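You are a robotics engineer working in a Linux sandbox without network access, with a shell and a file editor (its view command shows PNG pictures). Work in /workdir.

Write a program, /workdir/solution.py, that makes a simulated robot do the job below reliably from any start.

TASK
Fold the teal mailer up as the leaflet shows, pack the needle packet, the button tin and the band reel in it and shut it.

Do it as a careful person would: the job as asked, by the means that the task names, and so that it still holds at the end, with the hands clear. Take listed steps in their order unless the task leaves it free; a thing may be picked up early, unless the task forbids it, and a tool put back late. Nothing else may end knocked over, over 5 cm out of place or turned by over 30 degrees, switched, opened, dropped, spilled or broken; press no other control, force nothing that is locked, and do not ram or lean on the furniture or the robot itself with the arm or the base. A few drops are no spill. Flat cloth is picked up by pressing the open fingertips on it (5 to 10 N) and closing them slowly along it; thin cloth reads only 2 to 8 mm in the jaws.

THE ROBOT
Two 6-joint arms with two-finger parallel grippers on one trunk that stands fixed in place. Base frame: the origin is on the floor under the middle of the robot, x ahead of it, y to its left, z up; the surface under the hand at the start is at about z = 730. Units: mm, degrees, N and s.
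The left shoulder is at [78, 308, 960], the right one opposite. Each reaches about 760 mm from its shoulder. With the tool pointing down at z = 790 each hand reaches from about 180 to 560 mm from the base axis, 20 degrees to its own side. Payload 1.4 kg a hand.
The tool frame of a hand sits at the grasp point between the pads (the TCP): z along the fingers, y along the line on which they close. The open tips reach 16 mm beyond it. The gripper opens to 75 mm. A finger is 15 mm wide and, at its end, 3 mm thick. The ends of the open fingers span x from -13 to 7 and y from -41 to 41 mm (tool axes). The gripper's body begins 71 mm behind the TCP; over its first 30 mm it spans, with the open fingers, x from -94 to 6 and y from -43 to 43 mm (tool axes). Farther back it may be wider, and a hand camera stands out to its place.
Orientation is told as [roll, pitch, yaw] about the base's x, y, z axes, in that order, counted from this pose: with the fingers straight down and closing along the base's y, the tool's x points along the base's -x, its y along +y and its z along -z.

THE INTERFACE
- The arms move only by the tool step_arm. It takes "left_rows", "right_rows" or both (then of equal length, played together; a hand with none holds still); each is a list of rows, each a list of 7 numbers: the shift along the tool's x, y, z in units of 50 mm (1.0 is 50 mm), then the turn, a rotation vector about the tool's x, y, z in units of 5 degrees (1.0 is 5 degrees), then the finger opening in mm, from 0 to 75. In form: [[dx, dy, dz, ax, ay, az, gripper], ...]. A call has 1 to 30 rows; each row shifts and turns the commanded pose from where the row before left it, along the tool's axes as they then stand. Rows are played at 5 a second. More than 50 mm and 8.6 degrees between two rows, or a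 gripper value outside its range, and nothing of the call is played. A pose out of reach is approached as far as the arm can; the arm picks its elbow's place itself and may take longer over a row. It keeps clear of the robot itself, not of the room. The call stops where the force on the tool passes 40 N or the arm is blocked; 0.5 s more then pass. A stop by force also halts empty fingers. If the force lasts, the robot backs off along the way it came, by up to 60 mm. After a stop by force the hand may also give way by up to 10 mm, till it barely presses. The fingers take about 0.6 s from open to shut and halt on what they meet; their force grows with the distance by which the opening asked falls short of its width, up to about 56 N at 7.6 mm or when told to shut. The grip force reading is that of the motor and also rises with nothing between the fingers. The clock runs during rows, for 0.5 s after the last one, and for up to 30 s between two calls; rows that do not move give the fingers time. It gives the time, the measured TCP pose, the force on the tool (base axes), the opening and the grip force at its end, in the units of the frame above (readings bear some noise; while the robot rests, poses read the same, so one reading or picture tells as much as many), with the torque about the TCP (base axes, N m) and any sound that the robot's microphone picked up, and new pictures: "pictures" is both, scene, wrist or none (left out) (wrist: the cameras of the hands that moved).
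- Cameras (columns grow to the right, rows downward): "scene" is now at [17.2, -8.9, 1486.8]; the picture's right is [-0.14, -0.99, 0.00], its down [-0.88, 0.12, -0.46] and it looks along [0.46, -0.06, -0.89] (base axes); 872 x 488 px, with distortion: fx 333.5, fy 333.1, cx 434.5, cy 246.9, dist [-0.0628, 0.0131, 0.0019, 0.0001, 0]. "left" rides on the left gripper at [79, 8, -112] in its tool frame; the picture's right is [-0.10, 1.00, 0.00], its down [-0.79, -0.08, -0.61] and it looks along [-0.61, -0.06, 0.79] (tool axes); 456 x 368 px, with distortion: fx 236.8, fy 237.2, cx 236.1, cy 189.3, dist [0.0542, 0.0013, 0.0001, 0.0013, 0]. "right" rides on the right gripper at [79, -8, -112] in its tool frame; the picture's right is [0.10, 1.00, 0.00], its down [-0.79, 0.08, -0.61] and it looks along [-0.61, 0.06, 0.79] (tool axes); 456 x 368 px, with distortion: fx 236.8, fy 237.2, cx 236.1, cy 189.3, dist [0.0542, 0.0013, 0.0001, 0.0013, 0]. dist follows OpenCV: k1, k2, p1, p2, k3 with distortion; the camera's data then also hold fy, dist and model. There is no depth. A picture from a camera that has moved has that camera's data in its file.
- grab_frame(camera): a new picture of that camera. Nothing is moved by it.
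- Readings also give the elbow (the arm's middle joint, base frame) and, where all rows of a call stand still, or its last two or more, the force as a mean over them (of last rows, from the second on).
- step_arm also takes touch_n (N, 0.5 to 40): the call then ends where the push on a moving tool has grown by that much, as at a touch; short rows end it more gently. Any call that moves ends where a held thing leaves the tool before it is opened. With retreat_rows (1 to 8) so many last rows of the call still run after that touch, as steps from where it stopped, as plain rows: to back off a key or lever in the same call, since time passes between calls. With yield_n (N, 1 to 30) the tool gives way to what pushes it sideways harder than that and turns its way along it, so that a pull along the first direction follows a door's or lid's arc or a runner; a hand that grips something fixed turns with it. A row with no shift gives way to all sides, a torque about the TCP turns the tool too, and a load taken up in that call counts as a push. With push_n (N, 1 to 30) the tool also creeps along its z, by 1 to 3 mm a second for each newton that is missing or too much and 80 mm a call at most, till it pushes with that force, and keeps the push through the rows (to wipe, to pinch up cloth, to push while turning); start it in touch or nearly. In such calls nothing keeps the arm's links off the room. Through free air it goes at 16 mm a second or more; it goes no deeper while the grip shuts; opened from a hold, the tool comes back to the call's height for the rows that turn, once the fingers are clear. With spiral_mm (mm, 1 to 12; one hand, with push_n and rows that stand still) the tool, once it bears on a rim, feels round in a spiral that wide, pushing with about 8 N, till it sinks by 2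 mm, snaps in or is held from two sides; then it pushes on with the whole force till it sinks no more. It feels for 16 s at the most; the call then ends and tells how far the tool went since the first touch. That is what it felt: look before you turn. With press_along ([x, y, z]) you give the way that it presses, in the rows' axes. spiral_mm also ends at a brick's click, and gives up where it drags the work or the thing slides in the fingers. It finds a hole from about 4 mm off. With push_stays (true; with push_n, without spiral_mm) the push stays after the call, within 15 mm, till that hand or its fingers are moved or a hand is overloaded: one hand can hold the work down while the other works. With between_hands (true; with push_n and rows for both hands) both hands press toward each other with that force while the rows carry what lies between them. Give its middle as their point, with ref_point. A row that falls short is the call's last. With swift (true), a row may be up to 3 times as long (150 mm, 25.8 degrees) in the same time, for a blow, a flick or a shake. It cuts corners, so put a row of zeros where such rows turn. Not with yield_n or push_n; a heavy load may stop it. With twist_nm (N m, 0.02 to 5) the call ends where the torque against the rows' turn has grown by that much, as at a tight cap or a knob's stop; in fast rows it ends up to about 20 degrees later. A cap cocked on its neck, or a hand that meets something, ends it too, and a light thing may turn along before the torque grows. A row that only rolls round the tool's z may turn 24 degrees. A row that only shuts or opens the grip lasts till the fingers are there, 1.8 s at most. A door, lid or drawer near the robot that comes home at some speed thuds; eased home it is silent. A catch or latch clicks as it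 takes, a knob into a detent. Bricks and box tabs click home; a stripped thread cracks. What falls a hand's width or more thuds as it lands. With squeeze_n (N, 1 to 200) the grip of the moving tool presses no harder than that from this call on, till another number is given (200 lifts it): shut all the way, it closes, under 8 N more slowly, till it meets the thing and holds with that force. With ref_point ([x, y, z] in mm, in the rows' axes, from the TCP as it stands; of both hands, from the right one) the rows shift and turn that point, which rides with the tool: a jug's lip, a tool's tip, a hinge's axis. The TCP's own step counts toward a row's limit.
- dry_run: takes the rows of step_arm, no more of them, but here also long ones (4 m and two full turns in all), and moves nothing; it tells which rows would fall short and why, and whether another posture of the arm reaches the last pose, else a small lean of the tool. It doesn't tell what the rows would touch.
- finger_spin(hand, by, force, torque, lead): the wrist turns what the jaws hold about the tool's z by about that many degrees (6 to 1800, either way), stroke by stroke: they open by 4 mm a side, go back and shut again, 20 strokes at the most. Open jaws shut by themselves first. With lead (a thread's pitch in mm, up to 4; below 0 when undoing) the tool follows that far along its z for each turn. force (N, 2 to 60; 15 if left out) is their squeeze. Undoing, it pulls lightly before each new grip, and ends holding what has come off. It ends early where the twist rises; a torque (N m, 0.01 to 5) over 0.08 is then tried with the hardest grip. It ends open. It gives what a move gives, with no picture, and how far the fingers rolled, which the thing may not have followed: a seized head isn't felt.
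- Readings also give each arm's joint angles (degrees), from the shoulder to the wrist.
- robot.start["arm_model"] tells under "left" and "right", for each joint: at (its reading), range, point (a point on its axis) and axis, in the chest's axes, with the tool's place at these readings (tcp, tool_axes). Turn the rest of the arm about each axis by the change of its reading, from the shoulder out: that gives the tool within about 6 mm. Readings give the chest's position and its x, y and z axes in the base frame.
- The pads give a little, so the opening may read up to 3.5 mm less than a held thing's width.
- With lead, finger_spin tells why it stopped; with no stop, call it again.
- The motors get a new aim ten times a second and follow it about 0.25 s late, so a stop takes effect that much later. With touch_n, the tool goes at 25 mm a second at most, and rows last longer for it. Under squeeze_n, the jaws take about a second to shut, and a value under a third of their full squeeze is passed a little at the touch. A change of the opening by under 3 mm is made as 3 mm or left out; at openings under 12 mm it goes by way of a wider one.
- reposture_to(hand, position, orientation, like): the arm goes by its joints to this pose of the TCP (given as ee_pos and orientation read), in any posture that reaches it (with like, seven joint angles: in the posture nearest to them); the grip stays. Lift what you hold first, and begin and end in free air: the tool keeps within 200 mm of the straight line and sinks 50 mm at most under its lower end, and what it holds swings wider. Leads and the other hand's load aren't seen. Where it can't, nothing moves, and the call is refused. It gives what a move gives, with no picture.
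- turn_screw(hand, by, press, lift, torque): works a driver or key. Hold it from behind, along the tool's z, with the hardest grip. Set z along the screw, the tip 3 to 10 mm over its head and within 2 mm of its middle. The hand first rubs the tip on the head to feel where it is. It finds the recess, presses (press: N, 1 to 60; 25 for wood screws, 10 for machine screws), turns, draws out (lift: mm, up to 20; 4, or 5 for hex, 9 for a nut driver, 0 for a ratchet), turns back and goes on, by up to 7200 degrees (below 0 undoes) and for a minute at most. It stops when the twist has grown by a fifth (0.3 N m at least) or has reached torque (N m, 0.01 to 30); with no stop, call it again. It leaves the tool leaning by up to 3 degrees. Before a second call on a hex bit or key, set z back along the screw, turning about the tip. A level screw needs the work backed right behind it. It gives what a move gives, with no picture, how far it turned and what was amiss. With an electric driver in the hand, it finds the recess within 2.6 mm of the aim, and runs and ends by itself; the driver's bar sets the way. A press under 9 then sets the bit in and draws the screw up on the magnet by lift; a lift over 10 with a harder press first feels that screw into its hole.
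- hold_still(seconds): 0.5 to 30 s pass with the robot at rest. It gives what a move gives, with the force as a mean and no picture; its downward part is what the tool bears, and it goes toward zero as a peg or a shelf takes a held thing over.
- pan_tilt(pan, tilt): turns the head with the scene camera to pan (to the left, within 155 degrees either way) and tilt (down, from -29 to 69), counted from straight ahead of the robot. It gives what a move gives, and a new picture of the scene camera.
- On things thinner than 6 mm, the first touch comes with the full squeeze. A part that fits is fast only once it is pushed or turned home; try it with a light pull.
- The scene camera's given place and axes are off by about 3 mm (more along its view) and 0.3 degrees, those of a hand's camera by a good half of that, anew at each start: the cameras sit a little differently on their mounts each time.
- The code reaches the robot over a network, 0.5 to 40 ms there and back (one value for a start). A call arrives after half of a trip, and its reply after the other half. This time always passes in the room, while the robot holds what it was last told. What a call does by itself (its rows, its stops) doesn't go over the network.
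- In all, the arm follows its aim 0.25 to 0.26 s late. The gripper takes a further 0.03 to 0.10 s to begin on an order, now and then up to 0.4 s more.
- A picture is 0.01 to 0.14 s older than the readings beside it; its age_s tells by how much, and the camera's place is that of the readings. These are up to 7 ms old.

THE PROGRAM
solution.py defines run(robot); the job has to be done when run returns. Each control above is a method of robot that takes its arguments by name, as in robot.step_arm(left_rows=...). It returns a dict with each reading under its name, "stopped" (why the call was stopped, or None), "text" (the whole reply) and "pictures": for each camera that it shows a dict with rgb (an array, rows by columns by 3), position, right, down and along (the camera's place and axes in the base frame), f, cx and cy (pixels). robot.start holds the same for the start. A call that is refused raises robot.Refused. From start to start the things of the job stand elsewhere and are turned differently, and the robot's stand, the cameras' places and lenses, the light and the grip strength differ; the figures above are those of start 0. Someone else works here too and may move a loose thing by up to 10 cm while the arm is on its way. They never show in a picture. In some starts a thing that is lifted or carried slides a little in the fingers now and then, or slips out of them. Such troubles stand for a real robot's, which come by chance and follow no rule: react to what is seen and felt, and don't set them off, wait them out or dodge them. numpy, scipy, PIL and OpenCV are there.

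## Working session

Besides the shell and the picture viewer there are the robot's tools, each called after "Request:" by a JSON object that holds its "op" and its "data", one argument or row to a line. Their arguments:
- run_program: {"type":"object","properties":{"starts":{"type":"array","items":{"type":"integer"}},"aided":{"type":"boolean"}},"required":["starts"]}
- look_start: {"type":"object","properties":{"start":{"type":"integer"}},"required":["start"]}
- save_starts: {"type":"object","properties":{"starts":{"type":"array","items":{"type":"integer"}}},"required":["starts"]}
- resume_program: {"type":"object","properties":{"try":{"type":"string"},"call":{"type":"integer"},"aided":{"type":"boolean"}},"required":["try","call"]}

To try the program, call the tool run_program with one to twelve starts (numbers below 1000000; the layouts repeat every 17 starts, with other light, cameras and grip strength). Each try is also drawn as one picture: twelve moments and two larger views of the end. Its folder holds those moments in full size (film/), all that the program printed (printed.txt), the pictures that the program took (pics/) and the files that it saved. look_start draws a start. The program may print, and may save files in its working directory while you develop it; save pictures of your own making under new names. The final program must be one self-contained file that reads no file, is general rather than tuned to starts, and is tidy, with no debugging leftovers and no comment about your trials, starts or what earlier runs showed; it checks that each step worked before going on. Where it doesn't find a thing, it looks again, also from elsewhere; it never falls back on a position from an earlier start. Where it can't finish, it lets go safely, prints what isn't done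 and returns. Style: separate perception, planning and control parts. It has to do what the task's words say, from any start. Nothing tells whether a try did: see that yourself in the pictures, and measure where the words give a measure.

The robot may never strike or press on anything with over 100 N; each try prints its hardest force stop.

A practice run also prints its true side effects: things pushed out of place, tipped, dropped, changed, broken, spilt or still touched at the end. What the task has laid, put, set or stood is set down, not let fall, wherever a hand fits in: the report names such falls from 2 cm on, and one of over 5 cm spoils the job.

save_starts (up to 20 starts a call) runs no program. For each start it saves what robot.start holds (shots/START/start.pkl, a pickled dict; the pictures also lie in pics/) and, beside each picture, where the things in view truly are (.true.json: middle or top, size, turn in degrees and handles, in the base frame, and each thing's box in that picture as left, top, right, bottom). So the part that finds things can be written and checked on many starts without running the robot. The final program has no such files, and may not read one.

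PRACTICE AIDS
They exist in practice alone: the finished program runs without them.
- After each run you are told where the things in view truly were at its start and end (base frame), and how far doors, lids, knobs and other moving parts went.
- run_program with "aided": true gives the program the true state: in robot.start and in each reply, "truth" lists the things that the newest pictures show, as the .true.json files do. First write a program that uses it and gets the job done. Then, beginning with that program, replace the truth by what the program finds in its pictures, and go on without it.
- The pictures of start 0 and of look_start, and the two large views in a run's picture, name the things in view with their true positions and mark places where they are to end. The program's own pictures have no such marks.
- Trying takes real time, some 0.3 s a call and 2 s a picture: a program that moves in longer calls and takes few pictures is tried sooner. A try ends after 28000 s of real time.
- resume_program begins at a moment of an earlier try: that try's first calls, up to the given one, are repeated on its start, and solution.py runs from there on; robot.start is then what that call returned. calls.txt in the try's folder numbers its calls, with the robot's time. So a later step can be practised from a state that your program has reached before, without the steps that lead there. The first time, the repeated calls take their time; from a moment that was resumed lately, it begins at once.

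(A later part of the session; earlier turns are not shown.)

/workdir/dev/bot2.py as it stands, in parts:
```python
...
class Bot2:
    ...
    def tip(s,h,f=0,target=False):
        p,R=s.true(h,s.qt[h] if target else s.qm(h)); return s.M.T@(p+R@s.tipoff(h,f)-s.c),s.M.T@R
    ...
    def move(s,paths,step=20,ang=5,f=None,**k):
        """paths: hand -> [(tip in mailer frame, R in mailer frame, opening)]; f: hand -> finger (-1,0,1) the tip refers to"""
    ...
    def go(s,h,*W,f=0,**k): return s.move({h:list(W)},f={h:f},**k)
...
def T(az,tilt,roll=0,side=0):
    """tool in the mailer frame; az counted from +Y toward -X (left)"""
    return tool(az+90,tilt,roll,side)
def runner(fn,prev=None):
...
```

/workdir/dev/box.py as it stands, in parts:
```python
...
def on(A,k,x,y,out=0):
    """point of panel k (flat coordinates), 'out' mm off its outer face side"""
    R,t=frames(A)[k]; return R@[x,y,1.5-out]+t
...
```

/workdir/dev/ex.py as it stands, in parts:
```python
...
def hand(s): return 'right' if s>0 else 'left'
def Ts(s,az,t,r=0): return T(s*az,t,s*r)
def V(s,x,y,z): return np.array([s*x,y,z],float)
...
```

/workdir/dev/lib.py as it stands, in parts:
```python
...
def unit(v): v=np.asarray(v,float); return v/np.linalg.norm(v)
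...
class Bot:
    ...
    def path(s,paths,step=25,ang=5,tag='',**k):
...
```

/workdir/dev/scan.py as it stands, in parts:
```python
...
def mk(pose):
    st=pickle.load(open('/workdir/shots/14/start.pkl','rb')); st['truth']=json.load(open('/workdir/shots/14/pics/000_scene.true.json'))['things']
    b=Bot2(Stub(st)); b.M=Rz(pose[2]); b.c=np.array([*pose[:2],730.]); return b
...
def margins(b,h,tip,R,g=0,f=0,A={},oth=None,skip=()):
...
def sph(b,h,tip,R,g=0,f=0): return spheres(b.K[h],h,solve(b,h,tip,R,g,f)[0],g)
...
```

```bash
cd /workdir; cat dev/ex.py; cat dev/box.py; cat solution.py; cat dev/stub.py
```

```text
from bot2 import *
from box import on
X,Y,Z=np.eye(3)
def other(h): return 'left' if h=='right' else 'right'
def Rx(a): return rv2R([a,0,0])
def Ry(a): return rv2R([0,a,0])
def walkR(az,t,pitch,yaw,roll):
    R=T(az,t,roll); d=T(az,90)[:,2]; x=R[:,0]
    R=rv2R(np.cross(x,[0,0,-1.])*pitch)@R
    return rv2R(np.cross(x,d)*yaw)@R
def hold(b,h,p,R,g,F=18,via=()):
    p=np.array([*p,3.])
    b.go(h,*via,(p+Z*50,R,g),step=35,ang=7)
    b.go(h,(p+Z*10,),(p+Z*2,),(None,None,None,-Z*F),step=12)
def unhold(b,h,up=50):
    p,R=b.tip(h,0,True); b.go(h,(None,None,None,Z*0),(p+Z*up,),step=20)
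def walk(b,h,E,az,roll,F=4,pic=None,g=75):
    """get the lower finger under the edge point E; az is the way the fingers push"""
    W=lambda t,p,y: walkR(az,t,p,y,roll); d=T(az,90)[:,2]; f=-int(np.sign(W(15,0,0)[2,1])); E=np.array([*E,0.])
    go=lambda *W,**k: b.go(h,*W,f=f,**k)
    go((E-d*12+Z*40,W(12,0,-8),g),step=30,ang=7)
    go((E-d*10+Z*8,),(E-d*10,None,None,-Z),step=8)
    go((E-d,None,None,d-Z),(None,None,None,d*F-Z),step=4)
    go((None,None,None,d*F),(E-d+Z*7,),step=2,pic=pic)
    go((None,W(12,22,-8)),(None,W(12,22,12)),(None,W(35,22,12)),pic=pic)
    go((E+d*8+Z*7,W(45,10,5),None,d*2),step=4,pic=pic)
    return f
def stub(b): return getattr(b.rb,'stub',0)==1
def drag(b,goal,yaw,F=6,mu=.45,gain=1.05,y=0,d=185,Rs=None,P=None):
    da=yaw-b.m['yaw']; Q=Rz(gain*da); t=gain*b.M.T@(np.array([*goal,730.])-b.c); u=X; c=np.array([0,y,3.])
    P={h:np.array([*P[h],3.]) for h in P} if P else {'left':c-u*d,'right':c+u*d}; R=Rs or {'left':b.M.T@tool(-30,20),'right':b.M.T@tool(85,15)}
    b.move({h:[(P[h]+Z*50,R[h],0)] for h in P},step=35,ang=7)
    b.move({h:[(P[h]+Z*8,),(P[h]+Z,),(None,None,None,-Z*F)] for h in P},step=12)
    P1={h:Q@P[h]+t for h in P}; n=int(max(np.linalg.norm(P1[h]-P[h]) for h in P)/10)+1
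    Fh={h:unit(P1[h]-P[h])*mu*(F+2) for h in P}
    b.move({h:[(None,None,None,Fh[h]-Z*F)]+[(Rz(gain*da*i/n)@P[h]+t*i/n+Z,Rz(gain*da*i/n*(Rs is not None))@R[h]) for i in range(1,n+1)] for h in P},step=30,A=None)
    for i in range(0):
        for h in P:
            e=(P1[h]-b.tip(h)[0])*[1,1,0]; Fh[h]=Fh[h]+e*.2
        b.move({h:[(None,None,None,Fh[h]-Z*F)] for h in P})
    b.move({h:[(None,None,None,-Z*F),(None,None,None,Z*0),(P1[h]+Z*40,)] for h in P},step=20,A=None)
    if stub(b): m=mailer(b.rb.r); m['centre']=[*goal,731]; m['yaw']=yaw
    b.look('scene',True); Pr('  now',b.m['centre'],b.m['yaw'])
def thing(b,name):
    for e in [dict(r=b.rb.start)]+b.log:
        for t in e['r'].get('truth',[]):
            if t['name']==name: out=t
    return out
def W2M(b,p): return b.M.T@(np.array([*p[:2],730.])-b.c)
def park(b,h,src,dst,yaw0=0,yaw1=0,lean=10,w=75):
    R0_,R1_=[b.M.T@tool(0,lean)@Rz(-y) for y in(yaw0,yaw1)]; a,c=W2M(b,src),W2M(b,dst)
    b.go(h,(a+Z*70,R0_,w),step=35,ang=7); b.go(h,(a+Z*3,),step=15)
    b.go(h,(None,None,0),squeeze_n=20); b.go(h,(a+Z*60,),(c+Z*60,R1_),(c+Z*15,),(c+Z*3,),step=25,ang=7)
    b.go(h,(None,None,w),(None,),(None,),squeeze_n=200); b.go(h,(c+Z*70,),step=25)

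def hand(s): return 'right' if s>0 else 'left'
def Ts(s,az,t,r=0): return T(s*az,t,s*r)
def V(s,x,y,z): return np.array([s*x,y,z],float)
def wait(b,t): b.rec(b.rb.hold_still(seconds=t))
def carry(b,goal,yaw,B=80):
    A={'B':B}; P=on(A,'B',56,238); R=Rx(B-90)@T(90,75,0)
    b.go('right',(P+X*60+Z*20,R,70),(P,),step=25,ang=7); b.go('right',(None,None,0),pic='wrist')
    da=yaw-b.m['yaw']; t=b.M.T@(np.array([*goal,730.])-b.c)
    b.go('right',*[(Rz(da*u)@P+t*u+Z,Rz(da*u)@R) for u in np.linspace(0,1,13)],step=25,A=None,pic='both')
    if stub(b): m=mailer(b.rb.r); m['centre']=[*goal,731]; m['yaw']=yaw
    b.look('scene',True)

def pinch(b,s,x=35,F=8,z=26,goal=None):
    h=hand(s); R=Ts(s,90,32,0); p=V(s,x,-55,z)
    b.go(h,(p+V(s,35,-3,70),R,40),step=30,ang=7); b.go(h,(p+V(s,0,-2,0),),step=15); b.go(h,(None,None,0)); b.A={**b.A,'F':90}
    if goal:
        b.look('scene',True); da=goal[2]-b.m['yaw']; t=b.M.T@(np.array([*goal[:2],730.])-b.c); p,R=b.tip(h,0,True)
        b.go(h,(p+Z*2,),(Rz(da)@p+t+Z*2,Rz(da)@R),step=10,A=None); p=Rz(da)@p+t
        if stub(b): m=mailer(b.rb.r); m['centre']=[*goal[:2],731]; m['yaw']=goal[2]
    b.go(h,(p,None,None,-Z*F),pic='both',A=None); b.look('scene',True)
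def unpinch(b,s):
    h=hand(s); p,R=b.tip(h,0,True); b.go(h,(None,None,None,Z*0)); b.go(h,(p-Y*2,None,36),(None,),(p+V(s,35,-3,70),),step=20); b.A={**b.A,'F':82}
def ear(b,s,sy,hold_s=12,top=146):
    e=('r' if s>0 else 'l')+('f' if sy<0 else 'b')+'e'; h=hand(s); A0=dict(b.A)
    O=np.array([(45,45,120),(45,40,120),(75,30,150),(105,35,180)] if sy<0 else [(110,30,180),(105,30,180),(75,30,150),(45,35,120)])
    R=lambda a:Ts(s,*[np.interp(a,[-10,45,90,143],O[:,i]) for i in range(3)]); P=lambda a,o=5:on({**A0,e:a},e,s*127,sy*78,o)
    b.go(h,(V(s,190,P(-15)[1],80),R(-15),0),step=30,ang=7); b.go(h,(P(-15)+V(s,35,0,0),),(P(-15),),step=20)
    def sweep(seq,F=1.7,**k): b.go(h,*[(P(a),R(a),0,(P(a,0)-P(a,1))*F) for a in seq],step=20,ang=7,pic='scene',A=lambda u:{**A0,e:np.interp(u,[0,1],[seq[0],seq[-1]])},**k)
    sweep(range(0,61,10)); sweep([70,80,90,100],adapt=.6); sweep([110,120,130,140],adapt=.6); sweep([top],F=2.5,adapt=.6); b.A={**A0,e:140}; wait(b,hold_s)
    sweep([125,105,85,70],F=0); b.A={**A0,e:82}
    b.go(h,(P(70)+V(s,40,0,10),),(P(70)+V(s,80,0,55),),step=20,ang=7,pic='scene')
from lib import *
from scipy.spatial import cKDTree
def mir(P): return [(-x,y) for x,y in P[::-1]]
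def sym(P): return P+mir(P)
EAR=[(90,57),(135,57),(139,61),(139,98.5),(113,113),(90,114.5)]
WING=[(82,119.5),(95,122.5),(105,128.5),(120,143),(134.5,163),(134.5,196),(82,214.5)]
# name: parent, hinge point, outward direction, outline
PAN={'base':(None,(0,0),(1,0),sym([(93,-54),(93,54)])),
 'F':('base',(0,-54),(0,-1),sym([(90,-117),(90,-54)])),'B':('base',(0,54),(0,1),sym([(90,54),(90,117)])),
 'Lid':('B',(0,117),(0,1),sym([(82,117),(82,221.5)])),'Tk':('Lid',(0,221.5),(0,1),sym([(76.5,221.5),(76.5,255),(74,265),(68,272.5),(58,276.5),(50,277)]))}
for n,s in(('r',1),('l',-1)):
    m=lambda P:[(s*x,y) for x,y in P]
    PAN[n+'fe']=('F',(90*s,0),(s,0),m([(x,-y) for x,y in EAR])); PAN[n+'be']=('B',(90*s,0),(s,0),m(EAR)); PAN[n+'w']=('Lid',(82*s,0),(s,0),m(WING))
    PAN[n+'o']=('base',(93*s,0),(s,0),m([(93,-54.3),(156,-54.3),(156,54.3),(93,54.3)]))
    PAN[n+'t']=(n+'o',(156*s,0),(s,0),m([(156,-50.5),(163,-50.5),(163,50.5),(156,50.5)]))
    PAN[n+'i']=(n+'t',(163*s,0),(s,0),m([(163,-50.5),(222.3,-47.5),(222.3,47.5),(163,50.5)]))
def fill(P,d=3):
    P=np.array(P,np.float32); lo,hi=P.min(0),P.max(0)
    G=[(x,y) for x in np.arange(lo[0],hi[0],d) for y in np.arange(lo[1],hi[1],d) if cv2.pointPolygonTest(P,(float(x),float(y)),False)>0]
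    for a,b in zip(P,np.roll(P,1,0)): G+=list(np.linspace(a,b,int(np.linalg.norm(a-b)/d)+2))
    return np.c_[np.array(G),np.full(len(G),1.5)]
TREE={k:cKDTree(fill(v[3])) for k,v in PAN.items()}
def frames(A):
    T={}
    for k,(par,p,d,_) in PAN.items():
        if par is None: T[k]=(np.eye(3),np.zeros(3)); continue
        Q=rv2R(np.cross([*d,0],[0,0,1])*A.get(k,0)); p=np.array([*p,1.5]); R,t=T[par]; T[k]=(R@Q,t+R@(p-Q@p))
    return T
def on(A,k,x,y,out=0):
    """point of panel k (flat coordinates), 'out' mm off its outer face side"""
    R,t=frames(A)[k]; return R@[x,y,1.5-out]+t
def clear(A,C,r):
    return {k:(TREE[k].query((C-t)@R)[0]-r-1.5).min() for k,(R,t) in frames(A).items()}
import sys; sys.path.insert(0,'/workdir/dev')
from ex import *
def main(b):
    b.A={'B':78,'F':81}
    unhold(b,'right',70); b.look('scene',True)
    pinch(b,1,goal=(410,0,-90)); ear(b,-1,-1); ear(b,-1,1); unpinch(b,1)
    b.go('right',(V(1,190,-70,90),Ts(1,60,35,60),0),step=30,ang=7); b.go('left',(V(-1,170,-50,110),Ts(-1,80,32,40),40),step=30,ang=7)
    pinch(b,-1); ear(b,1,-1); ear(b,1,1)
run=runner(main,('036_start14',89))
import sys,os; sys.path.insert(0,'/workdir/dev'); sys.path.insert(0,'/workdir')
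from lib import *
import json
class Stub:
    """kinematics only: checks rows and reach before a real try"""
    stub=1
    class Refused(Exception): pass
    def __init__(s,start):
        s.start=start; s.r={k:v for k,v in start.items() if k!='pictures'}; s.r['pictures']={}
        s.c={h:(np.array(start[h+'_ee_pos']),Rof(start[h+'_orientation'])) for h in('left','right')}; s.n=0
    def step_arm(s,**k):
        r=dict(s.r); s.n+=1
        for h in s.c:
            p,R=s.c[h]
            for w in k.get(h+'_rows',[]):
                w=np.array(w)
                if np.linalg.norm(w[:3])>1 or np.linalg.norm(w[3:6])*5>8.6 or not 0<=w[6]<=75: raise s.Refused(f'call {s.n} {h} {w}')
                p=p+R@w[:3]*50; R=R@rv2R(w[3:6]*5); r[h+'_opening']=w[6]
            s.c[h]=(p,R); r[h+'_ee_pos']=list(p); r[h+'_orientation']=list(rpy(R))
        s.r=r; return r
    def grab_frame(s,**k): return s.r
    hold_still=grab_frame
if __name__=='__main__':
    a=sys.argv[1]
    if ':' in a:
        run,n=a.split(':'); import glob; run=glob.glob(f'/workdir/runs/{run}*')[-1]; L=pickle.load(open(run+'/log.pkl','rb'))
        e=[e for e in L['log'] if e['n']==int(n)][0]; st={**e.get('state',{}),**e['r']}
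    else:
        st=pickle.load(open(f'/workdir/shots/{int(a)%17}/start.pkl','rb')); st['truth']=json.load(open(f'/workdir/shots/{int(a)%17}/pics/000_scene.true.json'))['things']
    os.makedirs('/tmp/stub',exist_ok=True); os.chdir('/tmp/stub')
    import solution; solution.run(Stub(st))
    for l in open('out.txt'):
        if not l.startswith(('#','      ')): print(l.rstrip()[:150])
        elif l.startswith('#'): last=l
    print('last',last)
```

```bash
cd /workdir; cat dev/scan.py dev/coll.py dev/cam.py dev/sheet.py dev/outl.py; ls runs/037_start14 runs/037_start14/film; tail -30 runs/037_start14/out.txt
```

```text
from ex import *
import json,itertools
from stub import Stub
def mk(pose):
    st=pickle.load(open('/workdir/shots/14/start.pkl','rb')); st['truth']=json.load(open('/workdir/shots/14/pics/000_scene.true.json'))['things']
    b=Bot2(Stub(st)); b.M=Rz(pose[2]); b.c=np.array([*pose[:2],730.]); return b
FAR=np.ones(len(spheres(mk((0,0,0)).K['left'],'left',np.zeros(6))[1]),bool); FAR[[13,14,15,21,22,23]]=False
def solve(b,h,tip,R,g=0,f=0):
    Rw=b.M@R; p=b.c+b.M@np.array(tip,float)-Rw@b.tipoff(h,f,g); sy=300 if h=='left' else -300
    w=p+Rw@[-44,0,-167]; q0=np.array([np.degrees(np.arctan2(w[1]-sy,w[0]-60))*(-1 if h=='left' else 1),30,70,30,90,0.])
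    return b.K[h].ik(p,Rw,q0,False)
def margins(b,h,tip,R,g=0,f=0,A={},oth=None,skip=()):
    q,e=solve(b,h,tip,R,g,f); K=b.K[h]
    if e>1: return {'ik':-99}
    m={'j%d'%(i+1):v*1.5 for i,v in enumerate(np.minimum(q-K.rng[:,0],K.rng[:,1]-q))}; m['ext']=(q[2]-25)*1.
    C,r=spheres(K,h,q,g); a=body_clear(C,r); m.update(plat=a[0]-8,sh=a[1]-15,pole=a[2])
    if oth is not None: m['arm']=arms_clear((C,r),oth)[0]-4
    Cm=(C-b.c)@b.M; m['table']=(Cm[FAR,2]-r[FAR]).min()*1.5
    for k,v in box.clear(A,Cm[FAR],r[FAR]).items():
        if k not in skip: m[k]=v*1.5
    return m
def sph(b,h,tip,R,g=0,f=0): return spheres(b.K[h],h,solve(b,h,tip,R,g,f)[0],g)
def scan(b,h,cases,az,tilt,roll,n=6,**k):
    """cases: [(tip,A,opening,finger)]"""
    out=[]
    for a,t,r in itertools.product(az,tilt,roll):
        worst=(999,)
        for i,(tip,A,g,f) in enumerate(cases):
            m=margins(b,h,tip,T(a,t,r),g,f,A,**k); kk=min(m,key=m.get); worst=min(worst,(round(m[kk]),kk,i))
            if worst[0]<-15: break
        out.append((worst,(a,t,r)))
    out.sort(key=lambda x:-x[0][0]); print('; '.join(f'{o[1]} {o[0][0]} {o[0][1]}@{o[0][2]}' for o in out[:n]))
def scan2(b,h,cases,opts,n=5,normal=None,**k):
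    """cheapest smooth orientation sequence: cases [(tip,A,g,f)], opts list of (az,tilt,roll)"""
    Rs=[T(*o) for o in opts]; S=np.zeros((len(cases),len(opts))); Kk={}
    for i,(tip,A,g,f) in enumerate(cases):
        for j,R in enumerate(Rs):
            if normal and R[:,2]@normal[i]>.05: S[i,j]=-99; continue
            m=margins(b,h,tip,R,g,f,A,**k); kk=min(m,key=m.get); S[i,j]=m[kk]; Kk[i,j]=kk
    Q=Rot.from_matrix(np.array(Rs)).as_quat(); D=2*np.degrees(np.arccos(np.clip(np.abs(Q@Q.T),0,1)))
    C=np.maximum(0,24-S)**2*.3; best=C[0]; back=[]
    for i in range(1,len(cases)):
        t=best[:,None]+(D/12)**2; back.append(t.argmin(0)); best=t.min(0)+C[i]
    for j in np.argsort(best)[:n]:
        p=[j]
        for bk in back[::-1]: p.append(bk[p[-1]])
        p=p[::-1]; print(round(best[j]),[(opts[q],round(S[i,q]),Kk.get((i,q))) for i,q in enumerate(p)])
from lib import *
def spheres(K,h,q,g=0):
    """(centres, radii) that roughly fill the arm from the elbow on"""
    p,R,P,A=K.chain(q); S=[]
    T=[(x,y,-80,12) for x in(-80,-44,-6) for y in(-31,31)]+[(-44,0,z,31) for z in(-95,-125,-155,-185)]+[(79,8 if h=='left' else -8,-112,17),(50,0,-112,8),(20,0,-112,8)]
    for f in(-1,1):
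        T+=[(x,f*(g/2+r),z,r) for x,z,r in((0,12,3),(-2,-4,4),(-16,-6,3),(-2,-25,7),(-30,-25,6),(-4,-52,11),(-45,-50,11),(-86,-62,11))]
    S=[(*(p+R@t[:3]),t[3]) for t in T]
    w=p+R@[-44,0,-167]; fw=unit(P[4]-w); up=np.cross(A[3],fw); up*=np.sign(up@(P[3]-w))
    S+=[(*(w+fw*45),31),(*(w+fw*68),31),(*(w+fw*50+up*40),28)]+[(*(P[3]+A[3]*a),33) for a in(-15,15)]
    d=unit(P[3]-P[2]); 
    S+=[(*(P[2]+(P[3]-P[2])*u),38) for u in(.2,.4,.6,.8)]
    S=np.array(S); return S[:,:3],S[:,3]
def body_clear(C,r,x0=165,z0=845):
    d=np.stack([C[:,0]-x0,C[:,2]-z0],1); a=np.linalg.norm(np.maximum(d,0),axis=1)+np.minimum(d.max(1),0)-r
    b=np.where(C[:,2]<1010,np.hypot(C[:,0]-60,np.abs(C[:,1])-300)-r-45,999); b[-4:]=999
    c=np.hypot(C[:,0],C[:,1])-r-40
    return a.min(),b.min(),c.min()
def arms_clear(A,B):
    D=np.linalg.norm(A[0][:,None]-B[0][None],axis=2)-A[1][:,None]-B[1][None]
    return D.min(),np.unravel_index(D.argmin(),D.shape)
import numpy as np, cv2, json, pickle
def proj(p,P):
    P=np.asarray(P,float); d=P-np.asarray(p['position'])
    z=d@np.asarray(p['along']); x=d@np.asarray(p['right'])/z; y=d@np.asarray(p['down'])/z
    k1,k2,p1,p2,k3=p['dist']; r2=x*x+y*y; k=1+k1*r2+k2*r2**2+k3*r2**3
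    xd=x*k+2*p1*x*y+p2*(r2+2*x*x); yd=y*k+p1*(r2+2*y*y)+2*p2*x*y
    return np.stack([p['f']*xd+p['cx'],p['fy']*yd+p['cy']],-1)
def rect(p,c,yaw,x0,x1,y0,y1,s,z=732):
    a=np.radians(yaw); X,Y=np.meshgrid(np.arange(x0,x1,1/s),np.arange(y1,y0,-1/s))
    P=np.stack([c[0]+np.cos(a)*X-np.sin(a)*Y,c[1]+np.sin(a)*X+np.cos(a)*Y,np.full_like(X,z)],-1)
    uv=proj(p,P).astype(np.float32)
    return cv2.remap(p['rgb'],uv[...,0],uv[...,1],cv2.INTER_CUBIC)
import sys,pickle,glob,numpy as np,cv2
from PIL import Image
run=sorted(glob.glob(f'/workdir/runs/{sys.argv[1]}*'))[-1]; L=pickle.load(open(run+'/log.pkl','rb'))
sel=[int(a) for a in sys.argv[3:]]; cams=sys.argv[2]; ims=[]
for e in L['log']:
    if sel and e['n'] not in sel: continue
    for c,p in e['r'].get('pictures',{}).items():
        if c[0] not in cams: continue
        im=p['rgb']
        if c=='scene': im=cv2.resize(im[110:390,265:612],(456,368),interpolation=cv2.INTER_CUBIC)
        else: im=im[::-1,::-1]
        im=(255*(im/255)**.7).astype(np.uint8).copy(); cv2.putText(im,f"{e['n']}{c[0]}",(4,20),0,.7,(255,255,0),2); ims.append(im)
ims=ims[-12:]
w=min(4,len(ims))
while len(ims)%w: ims.append(ims[0]*0)
Image.fromarray(np.vstack([np.hstack(ims[i:i+w]) for i in range(0,len(ims),w)])).save('/tmp/a.png')
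import numpy as np
half=[(0,-107),(7,-110),(10,-117),(90,-117),(90,-114.5),(113,-113),(139,-98.5),(139,-61),(135,-57),(90,-57),(90,-54.3),(156,-54.3),(156,-50.5),(222.3,-47.5),(222.3,47.5),(156,50.5),(156,54.3),(90,54.3),(90,57),(135,57),(139,61),(139,98.5),(113,113),(90,114.5),(90,117),(82,117),(82,119.5),(95,122.5),(105,128.5),(113,135.5),(120,143),(134.5,163),(134.5,196),(82,214.5),(82,221.5),(76.5,221.5),(76.5,255),(74,265),(68,272.5),(58,276.5),(50,277),(0,277)]
OUT=np.array(half+[(-x,y) for x,y in half[-2:0:-1]],float)
runs/037_start14:
calls.txt
film
film.png
log.pkl
out.txt
pics
printed.txt
solution.py
states.pkl

runs/037_start14/film:
00_145s.png
01_175s.png
02_212s.png
03_223s.png
04_239s.png
05_248s.png
06_265s.png
07_284s.png
08_293s.png
09_310s.png
10_319s.png
11_335s.png
      [1. 0. 1.] 0.0 tilt 0 B=76 F=89 lbe=85 lfe=94 lw=51 rfe=-1
      [1. 0. 1.] 0.0 tilt 0 B=76 F=89 lbe=85 lfe=94 lw=51 rfe=-1
#126 r tip [190.9 -70.8  77.1] err [ 0.9 -2.4 -2.9] F [-2.1  1.9 -2. ] o 0.0
#127 r tip [126.3 -68.7  24.7] err [ 1.8 -0.3 -0.8] F [-4.6  3.3 -4.4] o 0.0
#128 r tip [111.4 -22.6  27.5] err [-1.4  1.8  2. ] F [-1.3  1.1  0.1] o 0.0
      [0. 0. 1.] 0.0 tilt 0 B=76 F=89 lbe=85 lfe=94 rfe=63
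#129 r tip [ 89.5 -18.   24. ] err [ 1.  -1.3 -1.5] F [-3.   0.  -0.9] o 0.0
      [0. 0. 2.] 0.0 tilt 0 B=76 F=89 lbe=85 lfe=94 rfe=98
#130 r tip [ 66.7 -30.4  23.6] err [ 1.8 -4.1 -1.9] F [-2.4 -0.9 -0.4] o 0.0
      [0. 0. 2.] 0.0 tilt 0 B=76 F=89 lbe=85 lfe=94 rfe=145
#131 r tip [ 62.3 -36.2  23.6] err [ 0.1 -7.1 -1.9] F [-2.3 -1.1 -0.6] o 0.0
      [0. 0. 2.] 0.0 tilt 0 B=76 F=89 lbe=85 lfe=94 rfe=156
#133 r tip [108.3 -20.8  26.6] err [0.9 0.1 1.2] F [-0.3  0.8 -0.4] o 0.0
      [0. 0. 1.] 0.0 tilt 0 B=76 F=89 lbe=85 lfe=94 rfe=94
#134 r tip [188.1 -19.6  80.6] err [0.8 1.3 0.1] F [ 0.7 -0.1  1.4] o 0.0
      [0. 0. 1.] 0.0 tilt 0 B=76 F=89 lbe=85 lfe=94 rfe=94
#135 r tip [191.3  73.2  82.8] err [1.3 0.1 2.8] F [-0.9 -0.4 -1.4] o 0.0
#136 r tip [125.3  72.8  24. ] err [ 0.8 -0.3  2. ] F [-1.5  0.6 -1.1] o 0.0
#137 r tip [113.4  31.2  30.4] err [ 0.6  1.1 -0.7] F [-2.4 -0.8 -0.4] o 0.0
      [ 0. -1.  2.] 0.0 tilt 0 B=86 F=90 lbe=85 lfe=94 rbe=56 rfe=94
#138 r tip [87.4 21.5 33.9] err [-1.1 -1.   1.2] F [-3.1  1.4 -2.4] o 0.0
      [ 0. -1.  2.] 0.0 tilt 0 B=78 F=89 lbe=85 lfe=94 rbe=100 rfe=94
#139 r tip [64.7 36.8 33.9] err [-0.2  4.8  3.2] F [-1.7  1.4 -1.9] o 0.0
      [ 0. -1.  2.] 0.0 tilt 0 B=69 F=89 lbe=85 lfe=94 rbe=136 rfe=94
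#140 r tip [59.8 41.9 35.5] err [-2.3  7.3  5.4] F [-2.5  2.3 -2.6] o 0.0
      [ 0. -1.  2.] 0.0 tilt 0 B=68 F=89 lbe=85 lfe=94 rbe=143 rfe=94
#142 r tip [108.1  23.4  31.1] err [ 0.8 -3.3 -0.7] F [ 1.2 -0.5  1.9] o 0.0
      [ 0. -1.  2.] 0.0 tilt 0 B=68 F=89 lbe=85 lfe=94 rbe=86 rfe=94
#143 r tip [187.4  27.2  85.8] err [ 0.   0.5 -1.1] F [ 1.3 -0.2  2.2] o 0.0
      [ 0. -1.  2.] 0.0 tilt 0 B=68 F=89 lbe=85 lfe=94 rbe=86 rfe=94
```

View /workdir/start0/pics/000_scene.png

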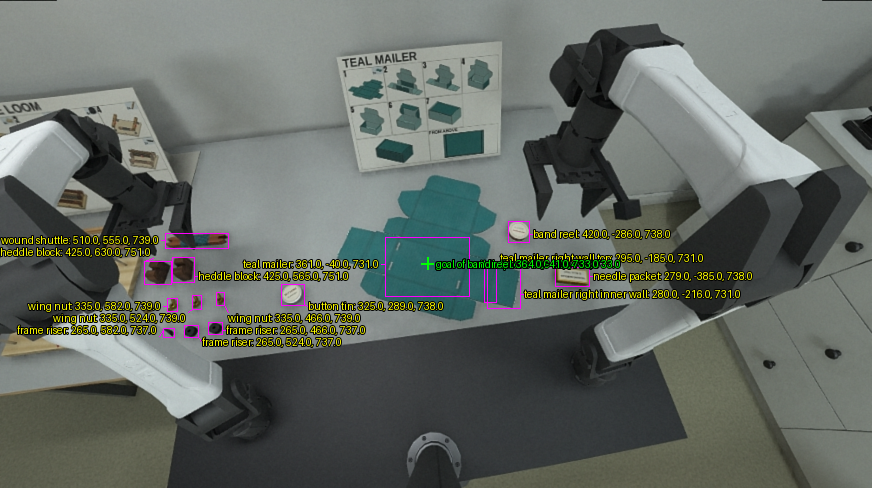

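```bash
cd /workdir; python3 dev/sheet.py 037 srl 126 128 131 134 137 140 143; cat runs/026*/solution.py runs/027*/solution.py runs/034*/solution.py runs/035*/solution.py runs/036*/solution.py
```

```text
import sys; sys.path.insert(0,'/workdir/dev')
from ex import *
def main(b):
    b.A={}
    park(b,'right',(395,-305),(300,-320),23,0)
    park(b,'right',(483,-226),(545,-325),0,0,20)
    drag(b,(340,10),-112)
    drag(b,(335,-5),-121)
    b.go("right",([190,100,120],T(50,20,20),75),([110,230,100],T(70,15,70),75),step=35,ang=7)
    hold(b,'left',(-10,5),T(-80,35),70,22)
    f=walk(b,'right',(76.5,234),90,90,F=3.5,pic='wrist')
    go=lambda *W,**k: b.go('right',*W,f=f,**k)
    def P(a): return on({'B':a},'B',np.interp(a,[0,16,60,90],[66,60,55,55]),np.interp(a,[90,140],[230,224]),np.interp(a,[0,16,60,90],[3,6,5,2]))
    def R(a): return T(np.interp(a,[0,45,90,143],[90,90,120,120]),np.interp(a,[0,15,45,100,143],[45,55,58,55,40]),np.interp(a,[0,45,100,143],[90,55,40,55]))
    def sweep(seq): go(*[(P(a),R(a),np.interp(a,[0,45,90],[75,65,60]),Z*0) for a in seq],step=25,ang=12,pic='both',A=lambda u:{'B':np.interp(u,[0,1],[seq[0],seq[-1]])}); b.A={'B':seq[-1]}
    for seq in ((4,8,12,16),(20,25,30,35),(40,45,50,55)): sweep(seq)
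    unhold(b,'left',30); b.go('left',([-172,0,50],T(-70,38)))
    hold(b,'left',(-178,0),T(-80,45),72,20)
    for seq in ((60,65,70,75,80),(90,100,110),(120,130,140),(143,)): sweep(seq)
    b.rec(b.rb.hold_still(seconds=15))
    sweep((130,120,110,100,90,80)); go(([150,86,190],None,60),pic='both'); b.look()
run=runner(main)
import sys; sys.path.insert(0,'/workdir/dev')
from ex import *
def main(b):
    b.A={'B':50}; f=-int(np.sign(walkR(90,15,0,0,90)[2,1]))
    go=lambda *W,**k: b.go('right',*W,f=f,**k)
    def P(a): return on({'B':a},'B',np.interp(a,[0,16,60,90],[66,60,55,55]),np.interp(a,[90,140],[230,224]),np.interp(a,[0,16,60,90],[3,6,5,2]))
    def R(a): return T(np.interp(a,[0,45,90,143],[90,90,120,120]),np.interp(a,[0,15,45,100,143],[45,55,58,55,40]),np.interp(a,[0,45,100,143],[90,55,40,55]))
    def sweep(seq,pic='scene'): go(*[(P(a),R(a),np.interp(a,[0,45,90],[75,65,60]),Z*0) for a in seq],step=25,ang=12,pic=pic,A=lambda u:{'B':np.interp(u,[0,1],[seq[0],seq[-1]])}); b.A={'B':seq[-1]}
    sweep((45,35,25,16))
    unhold(b,'left',30); b.go('left',([-172,0,50],T(-70,38)))
    hold(b,'left',(-178,0),T(-80,45),72,20)
    for seq in ((20,30,40,50),(60,65,70,75,80),(90,100,110),(120,130,140),(143,)): sweep(seq,'both')
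    b.rec(b.rb.hold_still(seconds=15))
    sweep((130,120,110,100,90,80)); go(([150,86,190],None,60),pic='both'); b.look()
run=runner(main,('026_start14',34))
import sys; sys.path.insert(0,'/workdir/dev')
from ex import *
def main(b):
    b.A={'B':80}; s=-1; h='left'
    p,R=b.tip('right',0,True); b.go('right',(p+Y*12,)); b.look('scene',True)
    RF=lambda t:Ts(s,0,t,-90)@Ry(-20); R0_=RF(45); f=-int(np.sign(R0_[2,1]))
    p,R=b.tip('right',0,True)
    b.go(h,(V(s,120,-120,90),Ts(s,30,25,-40),75),(V(s,52,-140,40),R0_),f=f,step=30,ang=7)
    b.go('right',(p+Z*50,Rx(-7)@R),pic='scene',A=None)
    b.go(h,(V(s,52,-138,10),),(V(s,50,-104,10),),f=f,step=10,pic='wrist')
    b.move({'right':[(p+Z*25,),(p,R)],h:[(V(s,50,-100,9),),(V(s,50,-98,8),)]},f={h:f},step=10,pic='both',A=None); b.go('right',(None,None,70),A=None); b.go('right',(p+X*90,),(V(1,170,0,130),T(85,50,0),54),pic='scene')
    hold(b,'right',(35,0),T(84,45),54,22); b.look('scene',True)
    A0=dict(b.A)
    def sweep(seq): b.go(h,*[(on({'F':a},'F',s*np.interp(a,[0,20,70],[50,50,35]),-np.interp(a,[20,90],[99,103]),np.interp(a,[0,20,60],[3,6,3])),RF(np.interp(a,[0,20,90,140],[45,46,45,35])),np.interp(a,[0,60,140],[75,70,40]),Z*0) for a in seq],f=f,step=25,ang=12,pic='both',A=lambda u:{**A0,'F':np.interp(u,[0,1],[seq[0],seq[-1]])}); b.A={**A0,'F':seq[-1]}
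    sweep((20,30,40)); sweep((50,60,70,80,90)); sweep((75,55,35))
    unhold(b,'right',30); hold(b,'right',(175,0),T(72,37),72,22)
    sweep((50,70,90)); sweep((100,110,120,130,140,150)); wait(b,15); sweep((130,110,90,70))
    b.A={**A0,'F':84}; b.go(h,(V(s,40,-100,100),),(V(s,120,-100,120),Ts(s,45,30,30),0),step=30,ang=7,pic='scene')
run=runner(main,('032_start14',55))
import sys; sys.path.insert(0,'/workdir/dev')
from ex import *
def main(b):
    b.A={'B':80}; s=-1; h='left'
    RF=lambda t:Ts(s,0,t,-90)@Ry(-20); R0_=RF(45); f=-int(np.sign(R0_[2,1]))
    p,R=b.tip('right',0,True)
    b.go('right',(p+X*40,Rx(-3)@T(90,66,0)),(V(1,150,40,170),T(85,55,0)),(V(1,150,0,120),T(85,48,0),54),pic='scene')
    hold(b,'right',(35,0),T(84,45),54,22); b.look('scene',True)
    A0=dict(b.A)
    def sweep(seq): b.go(h,*[(on({'F':a},'F',s*np.interp(a,[0,20,70],[50,50,35]),-np.interp(a,[20,90],[99,103]),np.interp(a,[0,20,60],[3,6,3])),RF(np.interp(a,[0,20,90,140],[45,46,45,35])),np.interp(a,[0,60,140],[75,70,40]),Z*0) for a in seq],f=f,step=25,ang=12,pic='both',A=lambda u:{**A0,'F':np.interp(u,[0,1],[seq[0],seq[-1]])}); b.A={**A0,'F':seq[-1]}
    sweep((20,30,40)); sweep((50,60,70,80,90)); sweep((75,55,35))
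    unhold(b,'right',30); hold(b,'right',(175,0),T(72,37),72,22)
    sweep((50,70,90)); sweep((100,110,120,130,140,150)); wait(b,15); sweep((130,110,90,70))
    b.A={**A0,'F':84}; b.go(h,(V(s,40,-100,100),),(V(s,120,-100,120),Ts(s,45,30,30),0),step=30,ang=7,pic='scene')
run=runner(main,('034_start14',62))
import sys; sys.path.insert(0,'/workdir/dev')
from ex import *
def main(b):
    b.A={'B':80}; s=-1; h='left'
    RF=lambda t:Ts(s,0,t,-90)@Ry(-20); R0_=RF(45); f=-int(np.sign(R0_[2,1]))
    A0=dict(b.A)
    def sweep(seq,x,F=4,**k): b.go(h,*[(on({'F':a},'F',x,-np.interp(a,[20,50],[99,104]),np.interp(a,[0,20,60],[3,8,3])),RF(np.interp(a,[0,20,90,140],[45,46,45,35])),np.interp(a,[0,60,140],[75,70,40]),Rx(-a)@Z*F) for a in seq],f=f,step=25,ang=12,pic='scene',A=lambda u:{**A0,'F':np.interp(u,[0,1],[seq[0],seq[-1]])},**k); b.A={**A0,'F':seq[-1]}
    sweep((20,),-50)
    for a in(35,50,65,80,92): sweep((a-7,a),-50,adapt=.6)
    sweep((80,65,50),-50,F=1); sweep((35,),-50,F=0)
    unhold(b,'right',30); hold(b,'right',(175,0),T(72,37),72,22); b.look('scene',True)
    sweep((35,),35,F=0); sweep((50,65),35,F=1.5); sweep((80,92),35,F=3.5)
    for a in(107,122,137,143): sweep((a-7,a),35,F=3.5,adapt=.6)
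    wait(b,15); sweep((130,110,90),35,F=1); sweep((65,),35,F=0)
    b.A={**A0,'F':84}; b.go(h,(V(s,-20,-110,90),),(V(s,120,-100,120),Ts(s,45,30,30),0),step=30,ang=7,pic='scene')
run=runner(main,('035_start14',66))
```

View /workdir/runs/037_start14/film.png

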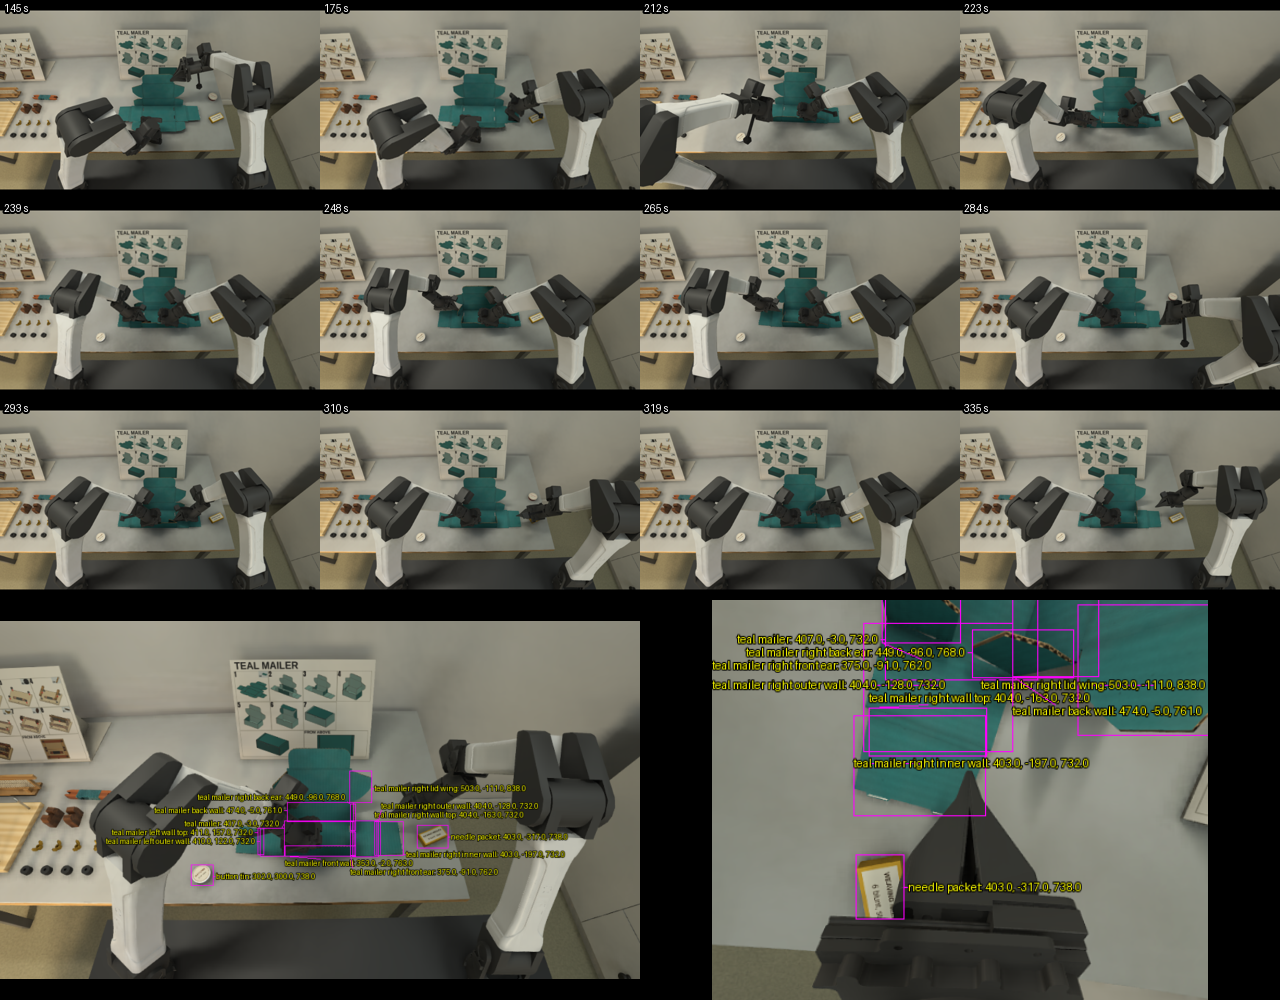

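```bash
cd /workdir/dev; cat >> ex.py <<'E'

def flapA(s,u):
    n='r' if s>0 else 'l'; return {n+'o':min(u,90),n+'t':np.clip(u-90,0,90),n+'i':np.clip(u-180,0,90)}
def flapP(s,u,y=0,out=3,x=205): return on(flapA(s,u),('r' if s>0 else 'l')+'i',s*x,y,out)
E
python3 - <<'E'
from scan import *
b=mk((410,0,-90))
A0={'B':80,'F':90,'lfe':90,'rfe':90,'lbe':88,'rbe':88}
for s in(1,):
  h=hand(s)
  for xo in(35,55):
    oth=sph(b,hand(-s),V(-s,xo,-55,26),Ts(-s,90,32),3)
    print('xo',xo,min(margins(b,hand(-s),V(-s,xo,-55,26),Ts(-s,90,32),3,0,A0,skip=('F',)).items(),key=lambda x:x[1]))
    for u in(30,60,90,130,170,210,250,270):
        p=flapP(s,u,-5,np.interp(u,[30,60,90],[10,4,3])); g=max(0,100-s*p[0]); out=[]
        for az,t,sd in itertools.product((0,15,30),(0,15,25,35),(0,15,30,45,55)):
            if u>=170 and (az or sd>15): continue
            m=margins(b,h,p,T(s*az,t,0,s*sd),g,s,{**A0,**flapA(s,u)},oth); k=min(m,key=m.get); out.append((round(m[k]),k,az,t,sd))
        out.sort(reverse=True); print(u,p,out[:6])
print(T(0,0,0,45)[:,2])
E
```

```text
xo 35 ('lfe', np.float64(31.024877181691895))
30 [195.   -5.   48.8] [(23, 'ri', 15, 35, 55), (23, 'ri', 15, 25, 55), (23, 'ri', 0, 0, 0), (22, 'ri', 30, 35, 45), (22, 'ri', 30, 15, 0), (22, 'ri', 0, 15, 55)]
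60 [152.5  -5.   96.5] [(30, 'ri', 15, 35, 55), (30, 'ri', 15, 25, 55), (28, 'ri', 30, 35, 45), (28, 'ri', 0, 15, 55), (28, 'ri', 0, 0, 55), (27, 'ri', 15, 15, 55)]
90 [ 96.   -5.  113.5] [(42, 'ri', 15, 35, 55), (41, 'ri', 15, 25, 55), (40, 'ri', 0, 15, 55), (39, 'ri', 30, 35, 45), (39, 'ri', 0, 25, 55), (38, 'ri', 0, 35, 55)]
130 [ 63.8  -5.  104. ] [(46, 'rw', 0, 35, 45), (46, 'ri', 15, 35, 30), (44, 'ri', 0, 25, 30), (43, 'ri', 30, 35, 15), (41, 'ri', 0, 35, 30), (39, 'ri', 15, 25, 15)]
170 [45.3 -5.  76. ] [(32, 'arm', 0, 25, 15), (31, 'arm', 0, 35, 15), (20, 'arm', 0, 15, 0), (15, 'arm', 0, 25, 0), (13, 'arm', 0, 35, 0), (10, 'rw', 0, 15, 15)]
210 [48.1 -5.  46.1] [(23, 'rt', 0, 35, 15), (23, 'ro', 0, 25, 15), (21, 'rt', 0, 35, 0), (21, 'arm', 0, 25, 0), (13, 'rw', 0, 15, 0), (0, 'rw', 0, 15, 15)]
250 [68.8 -5.  26.1] [(10, 'rt', 0, 25, 0), (10, 'ro', 0, 35, 0), (7, 'Lid', 0, 15, 0), (5, 'ri', 0, 25, 15), (3, 'ri', 0, 35, 15), (-1, 'rw', 0, 15, 15)]
270 [83.  -5.  22.5] [(1, 'ri', 0, 35, 0), (1, 'ri', 0, 25, 0), (1, 'ri', 0, 15, 0), (-9, 'ri', 0, 35, 15), (-10, 'rt', 0, 15, 15), (-10, 'ri', 0, 25, 15)]
xo 55 ('lfe', np.float64(9.78867505309322))
30 [195.   -5.   48.8] [(23, 'ri', 15, 35, 55), (23, 'ri', 15, 25, 55), (23, 'ri', 0, 0, 0), (22, 'ri', 30, 35, 45), (22, 'ri', 30, 15, 0), (22, 'ri', 0, 15, 55)]
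60 [152.5  -5.   96.5] [(30, 'ri', 15, 35, 55), (30, 'ri', 15, 25, 55), (28, 'ri', 30, 35, 45), (28, 'ri', 0, 15, 55), (28, 'ri', 0, 0, 55), (27, 'ri', 15, 15, 55)]
90 [ 96.   -5.  113.5] [(42, 'ri', 15, 35, 55), (41, 'ri', 15, 25, 55), (40, 'ri', 0, 15, 55), (39, 'ri', 30, 35, 45), (39, 'ri', 0, 25, 55), (38, 'ri', 0, 35, 55)]
130 [ 63.8  -5.  104. ] [(46, 'rw', 0, 35, 45), (46, 'ri', 15, 35, 30), (44, 'ri', 0, 25, 30), (43, 'ri', 30, 35, 15), (41, 'ri', 0, 35, 30), (39, 'ri', 15, 25, 15)]
170 [45.3 -5.  76. ] [(45, 'ri', 0, 35, 15), (37, 'rw', 0, 25, 15), (34, 'arm', 0, 25, 0), (33, 'arm', 0, 35, 0), (20, 'Tk', 0, 15, 0), (10, 'rw', 0, 15, 15)]
210 [48.1 -5.  46.1] [(24, 'rt', 0, 25, 0), (23, 'rt', 0, 35, 15), (23, 'ro', 0, 25, 15), (21, 'rt', 0, 35, 0), (13, 'rw', 0, 15, 0), (0, 'rw', 0, 15, 15)]
250 [68.8 -5.  26.1] [(10, 'rt', 0, 25, 0), (10, 'ro', 0, 35, 0), (7, 'Lid', 0, 15, 0), (5, 'ri', 0, 25, 15), (3, 'ri', 0, 35, 15), (-1, 'rw', 0, 15, 15)]
270 [83.  -5.  22.5] [(1, 'ri', 0, 35, 0), (1, 'ri', 0, 25, 0), (1, 'ri', 0, 15, 0), (-9, 'ri', 0, 35, 15), (-10, 'rt', 0, 15, 15), (-10, 'ri', 0, 25, 15)]
[-0.7  0.  -0.7]
```

```bash
cd /workdir/dev; cat >> ex.py <<'E'
def flap(b,s,y=-3,lift=55,F0=8):
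    h,o=hand(s),hand(-s); A0=dict(b.A); p,Ro=b.tip(o,0,True)
    R=lambda u:T(0,np.interp(u,[0,30,90],[10,12,28]),0,s*np.interp(u,[0,45,90,130,180,210],[50,52,42,25,8,0]))
    P=lambda u,k=0:flapP(s,u,y,np.interp(u,[20,60,90],[10,4,3])*(1-k))
    b.move({h:[(V(s,235,y,80),R(0),0)]},step=30,ang=7)
    b.go(o,(p,None,None,Z*0),(p+Z*lift,),step=20,A=None)
    b.go(h,(V(s,245,y,20),),(V(s,203,y,16),),step=20,A=None,pic='both')
    b.move({o:[(p+Z*lift*.6,),(p+Z*lift*.3,),(p,),(p,None,None,-Z*F0)],h:[(V(s,202,y,26),),(V(s,200,y,36),),(P(25),)]},A=None,pic='scene')
    def sweep(seq,**k):
        W=[]
        for u in seq:
            n=unit(P(u,1)-P(u)); W.append((P(u),R(u),float(np.clip(100-s*P(u)[0],0,75)) if u>100 else 0,n*np.interp(u,[30,85,100,180],[.5,1.2,2.2,2.7])))
        b.go(h,*W,f=s,step=20,ang=7,pic='scene',A=lambda t:{**A0,**flapA(s,np.interp(t,[0,1],[seq[0],seq[-1]]))},**k)
    sweep([35,45,55,65,75]); sweep([83,90],adapt=.6); sweep([105,120,135],adapt=.6); sweep([150,165,180],adapt=.6); sweep([195,210,225],adapt=.6); sweep([240,255],adapt=.6)
    b.go(h,(V(s,89.5,y,26),None,0,Z*0),pic='both',A=None); b.A={**A0,**flapA(s,270)}
    b.go(h,(None,None,36),(None,),(V(s,89.5,y-30,95),),pic='both',A=None)
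E
cat > ../solution.py <<'E'
import sys; sys.path.insert(0,'/workdir/dev')
from ex import *
def main(b):
    b.A={'B':68,'F':90,'lfe':94,'rfe':94,'lbe':85,'rbe':85}
    flap(b,1)
run=runner(main,('037_start14',143))
E
cd ..; python3 dev/stub.py 037:143
```

```text
   near before 153 2 {'r:rt': (8, 1), 'r:ri': (6, 1)}
last #155 r tip [ 88.5 -35.6  91.5] err [-1.  -2.6 -3.5] F [0.1 0.  1. ] o 36.0
```

Request:
{"op": "resume_program", "data": {
  "try": "037_start14",
  "call": 143,
  "aided": true
}}

```text
start 14: the program ran to its end; ended at 356 s after 12 calls; force stops 0; side effects: parcel front is still touched; picture: runs/038_start14/film.png
truly, at the start (base frame, mm): teal mailer middle [373.0, -12.0, 731.0], turned -94.0 degrees; needle packet middle [395.0, -305.0, 738.0], turned -67.0 degrees; teal mailer inside top [377.0, -13.0, 733.0], turned -94.0 degrees; button tin middle [302.0, 300.0, 738.0], turned -44.0 degrees; band reel middle [483.0, -226.0, 738.0], turned -127.0 degrees; teal mailer left front ear middle [298.0, 108.0, 731.0], turned to -0.0 degrees (shut 90.0, open 0.0); teal mailer left outer wall middle [382.0, 112.0, 731.0], turned to -0.0 degrees (shut 90.0, open 0.0); teal mailer front wall middle [288.0, -6.0, 731.0], turned to 0.0 degrees (shut 90.0, open 0.0); teal mailer left wall top middle [385.0, 147.0, 731.0], turned to 0.0 degrees (shut 90.0, open 0.0); teal mailer left inner wall middle [388.0, 181.0, 731.0], turned to 0.0 degrees (shut 90.0, open 0.0); teal mailer left back ear middle [465.0, 95.0, 731.0], turned to 0.0 degrees (shut 90.0, open 0.0); teal mailer back wall middle [458.0, -19.0, 731.0], turned to -0.0 degrees (shut 90.0, open 0.0); teal mailer right front ear middle [280.0, -119.0,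 731.0], turned to -0.0 degrees (shut 90.0, open 0.0); teal mailer right outer wall middle [363.0, -137.0, 731.0], turned to -0.0 degrees (shut 90.0, open 0.0); teal mailer left lid wing middle [550.0, 79.0, 731.0], turned to 0.0 degrees (shut 90.0, open 0.0); teal mailer lid middle [542.0, -26.0, 731.0], turned to -0.0 degrees (shut 90.0, open 0.0)
truly, at the end (base frame, mm): teal mailer middle [410.0, -2.0, 731.0], turned -91.0 degrees; needle packet middle [403.0, -317.0, 738.0], turned -67.0 degrees; button tin middle [302.0, 300.0, 738.0], turned -44.0 degrees; band reel middle [544.0, -326.0, 738.0], turned -123.0 degrees; teal mailer front wall middle [356.0, -1.0, 763.0], turned to 88.7 degrees (shut 90.0, open 0.0); teal mailer right front ear middle [378.0, -91.0, 762.0], turned to 89.4 degrees (shut 90.0, open 0.0); teal mailer left outer wall middle [412.0, 123.0, 732.0], turned to 0.4 degrees (shut 90.0, open 0.0); teal mailer left back ear middle [455.0, 90.0, 768.0], turned to 85.1 degrees (shut 90.0, open 0.0); teal mailer right back ear middle [452.0, -94.0, 768.0], turned to 85.5 degrees (shut 90.0, open 0.0); teal mailer right outer wall middle [408.0, -127.0, 732.0], turned to 0.7 degrees (shut 90.0, open 0.0); teal mailer back wall middle [476.0, -3.0, 761.0], turned to 67.7 degrees (shut 90.0, open 0.0); teal mailer right wall top middle [408.0, -161.0, 732.0], turned to 1.0 degrees (shut 90.0, open 0.0); teal mailer left wall top middle [413.0, 158.0, 732.0], turned to -0.5 degrees (shut 90.0, open 0.0); teal mailer right lid wing middle [506.0, -108.0, 839.0], turned to 0.0 degrees (shut 90.0, open 0.0); teal mailer right inner wall middle [407.0, -196.0, 734.0], turned to 0.8 degrees (shut 90.0, open 0.0); teal mailer left lid wing middle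 [493.0, 94.0, 845.0], turned to 50.9 degrees (shut 90.0, open 0.0)
truly, parts that move: teal mailer left front ear turns from 90 (shut) to 0 (open) degrees: -0 at the start, -0 to -0 on the way, -0 at the end; teal mailer left outer wall turns from 90 (shut) to 0 (open) degrees: -0 at the start, -0 to 0.5 on the way, 0.4 at the end; teal mailer front wall turns from 90 (shut) to 0 (open) degrees: 0 at the start, 0 to 91.6 on the way, 88.7 at the end; teal mailer left wall top turns from 90 (shut) to 0 (open) degrees: 0 at the start, -0.5 to 0 on the way, -0.5 at the end; teal mailer left inner wall turns from 90 (shut) to 0 (open) degrees: 0 at the start, 0 to 0.7 on the way, 0.6 at the end; teal mailer left back ear turns from 90 (shut) to 0 (open) degrees: 0 at the start, -0.9 to 143.2 on the way, 85.1 at the end; teal mailer back wall turns from 90 (shut) to 0 (open) degrees: -0 at the start, -0 to 92.4 on the way, 67.7 at the end; teal mailer right front ear turns from 90 (shut) to 0 (open) degrees: -0 at the start, -1.2 to 156.9 on the way, 89.4 at the end
```

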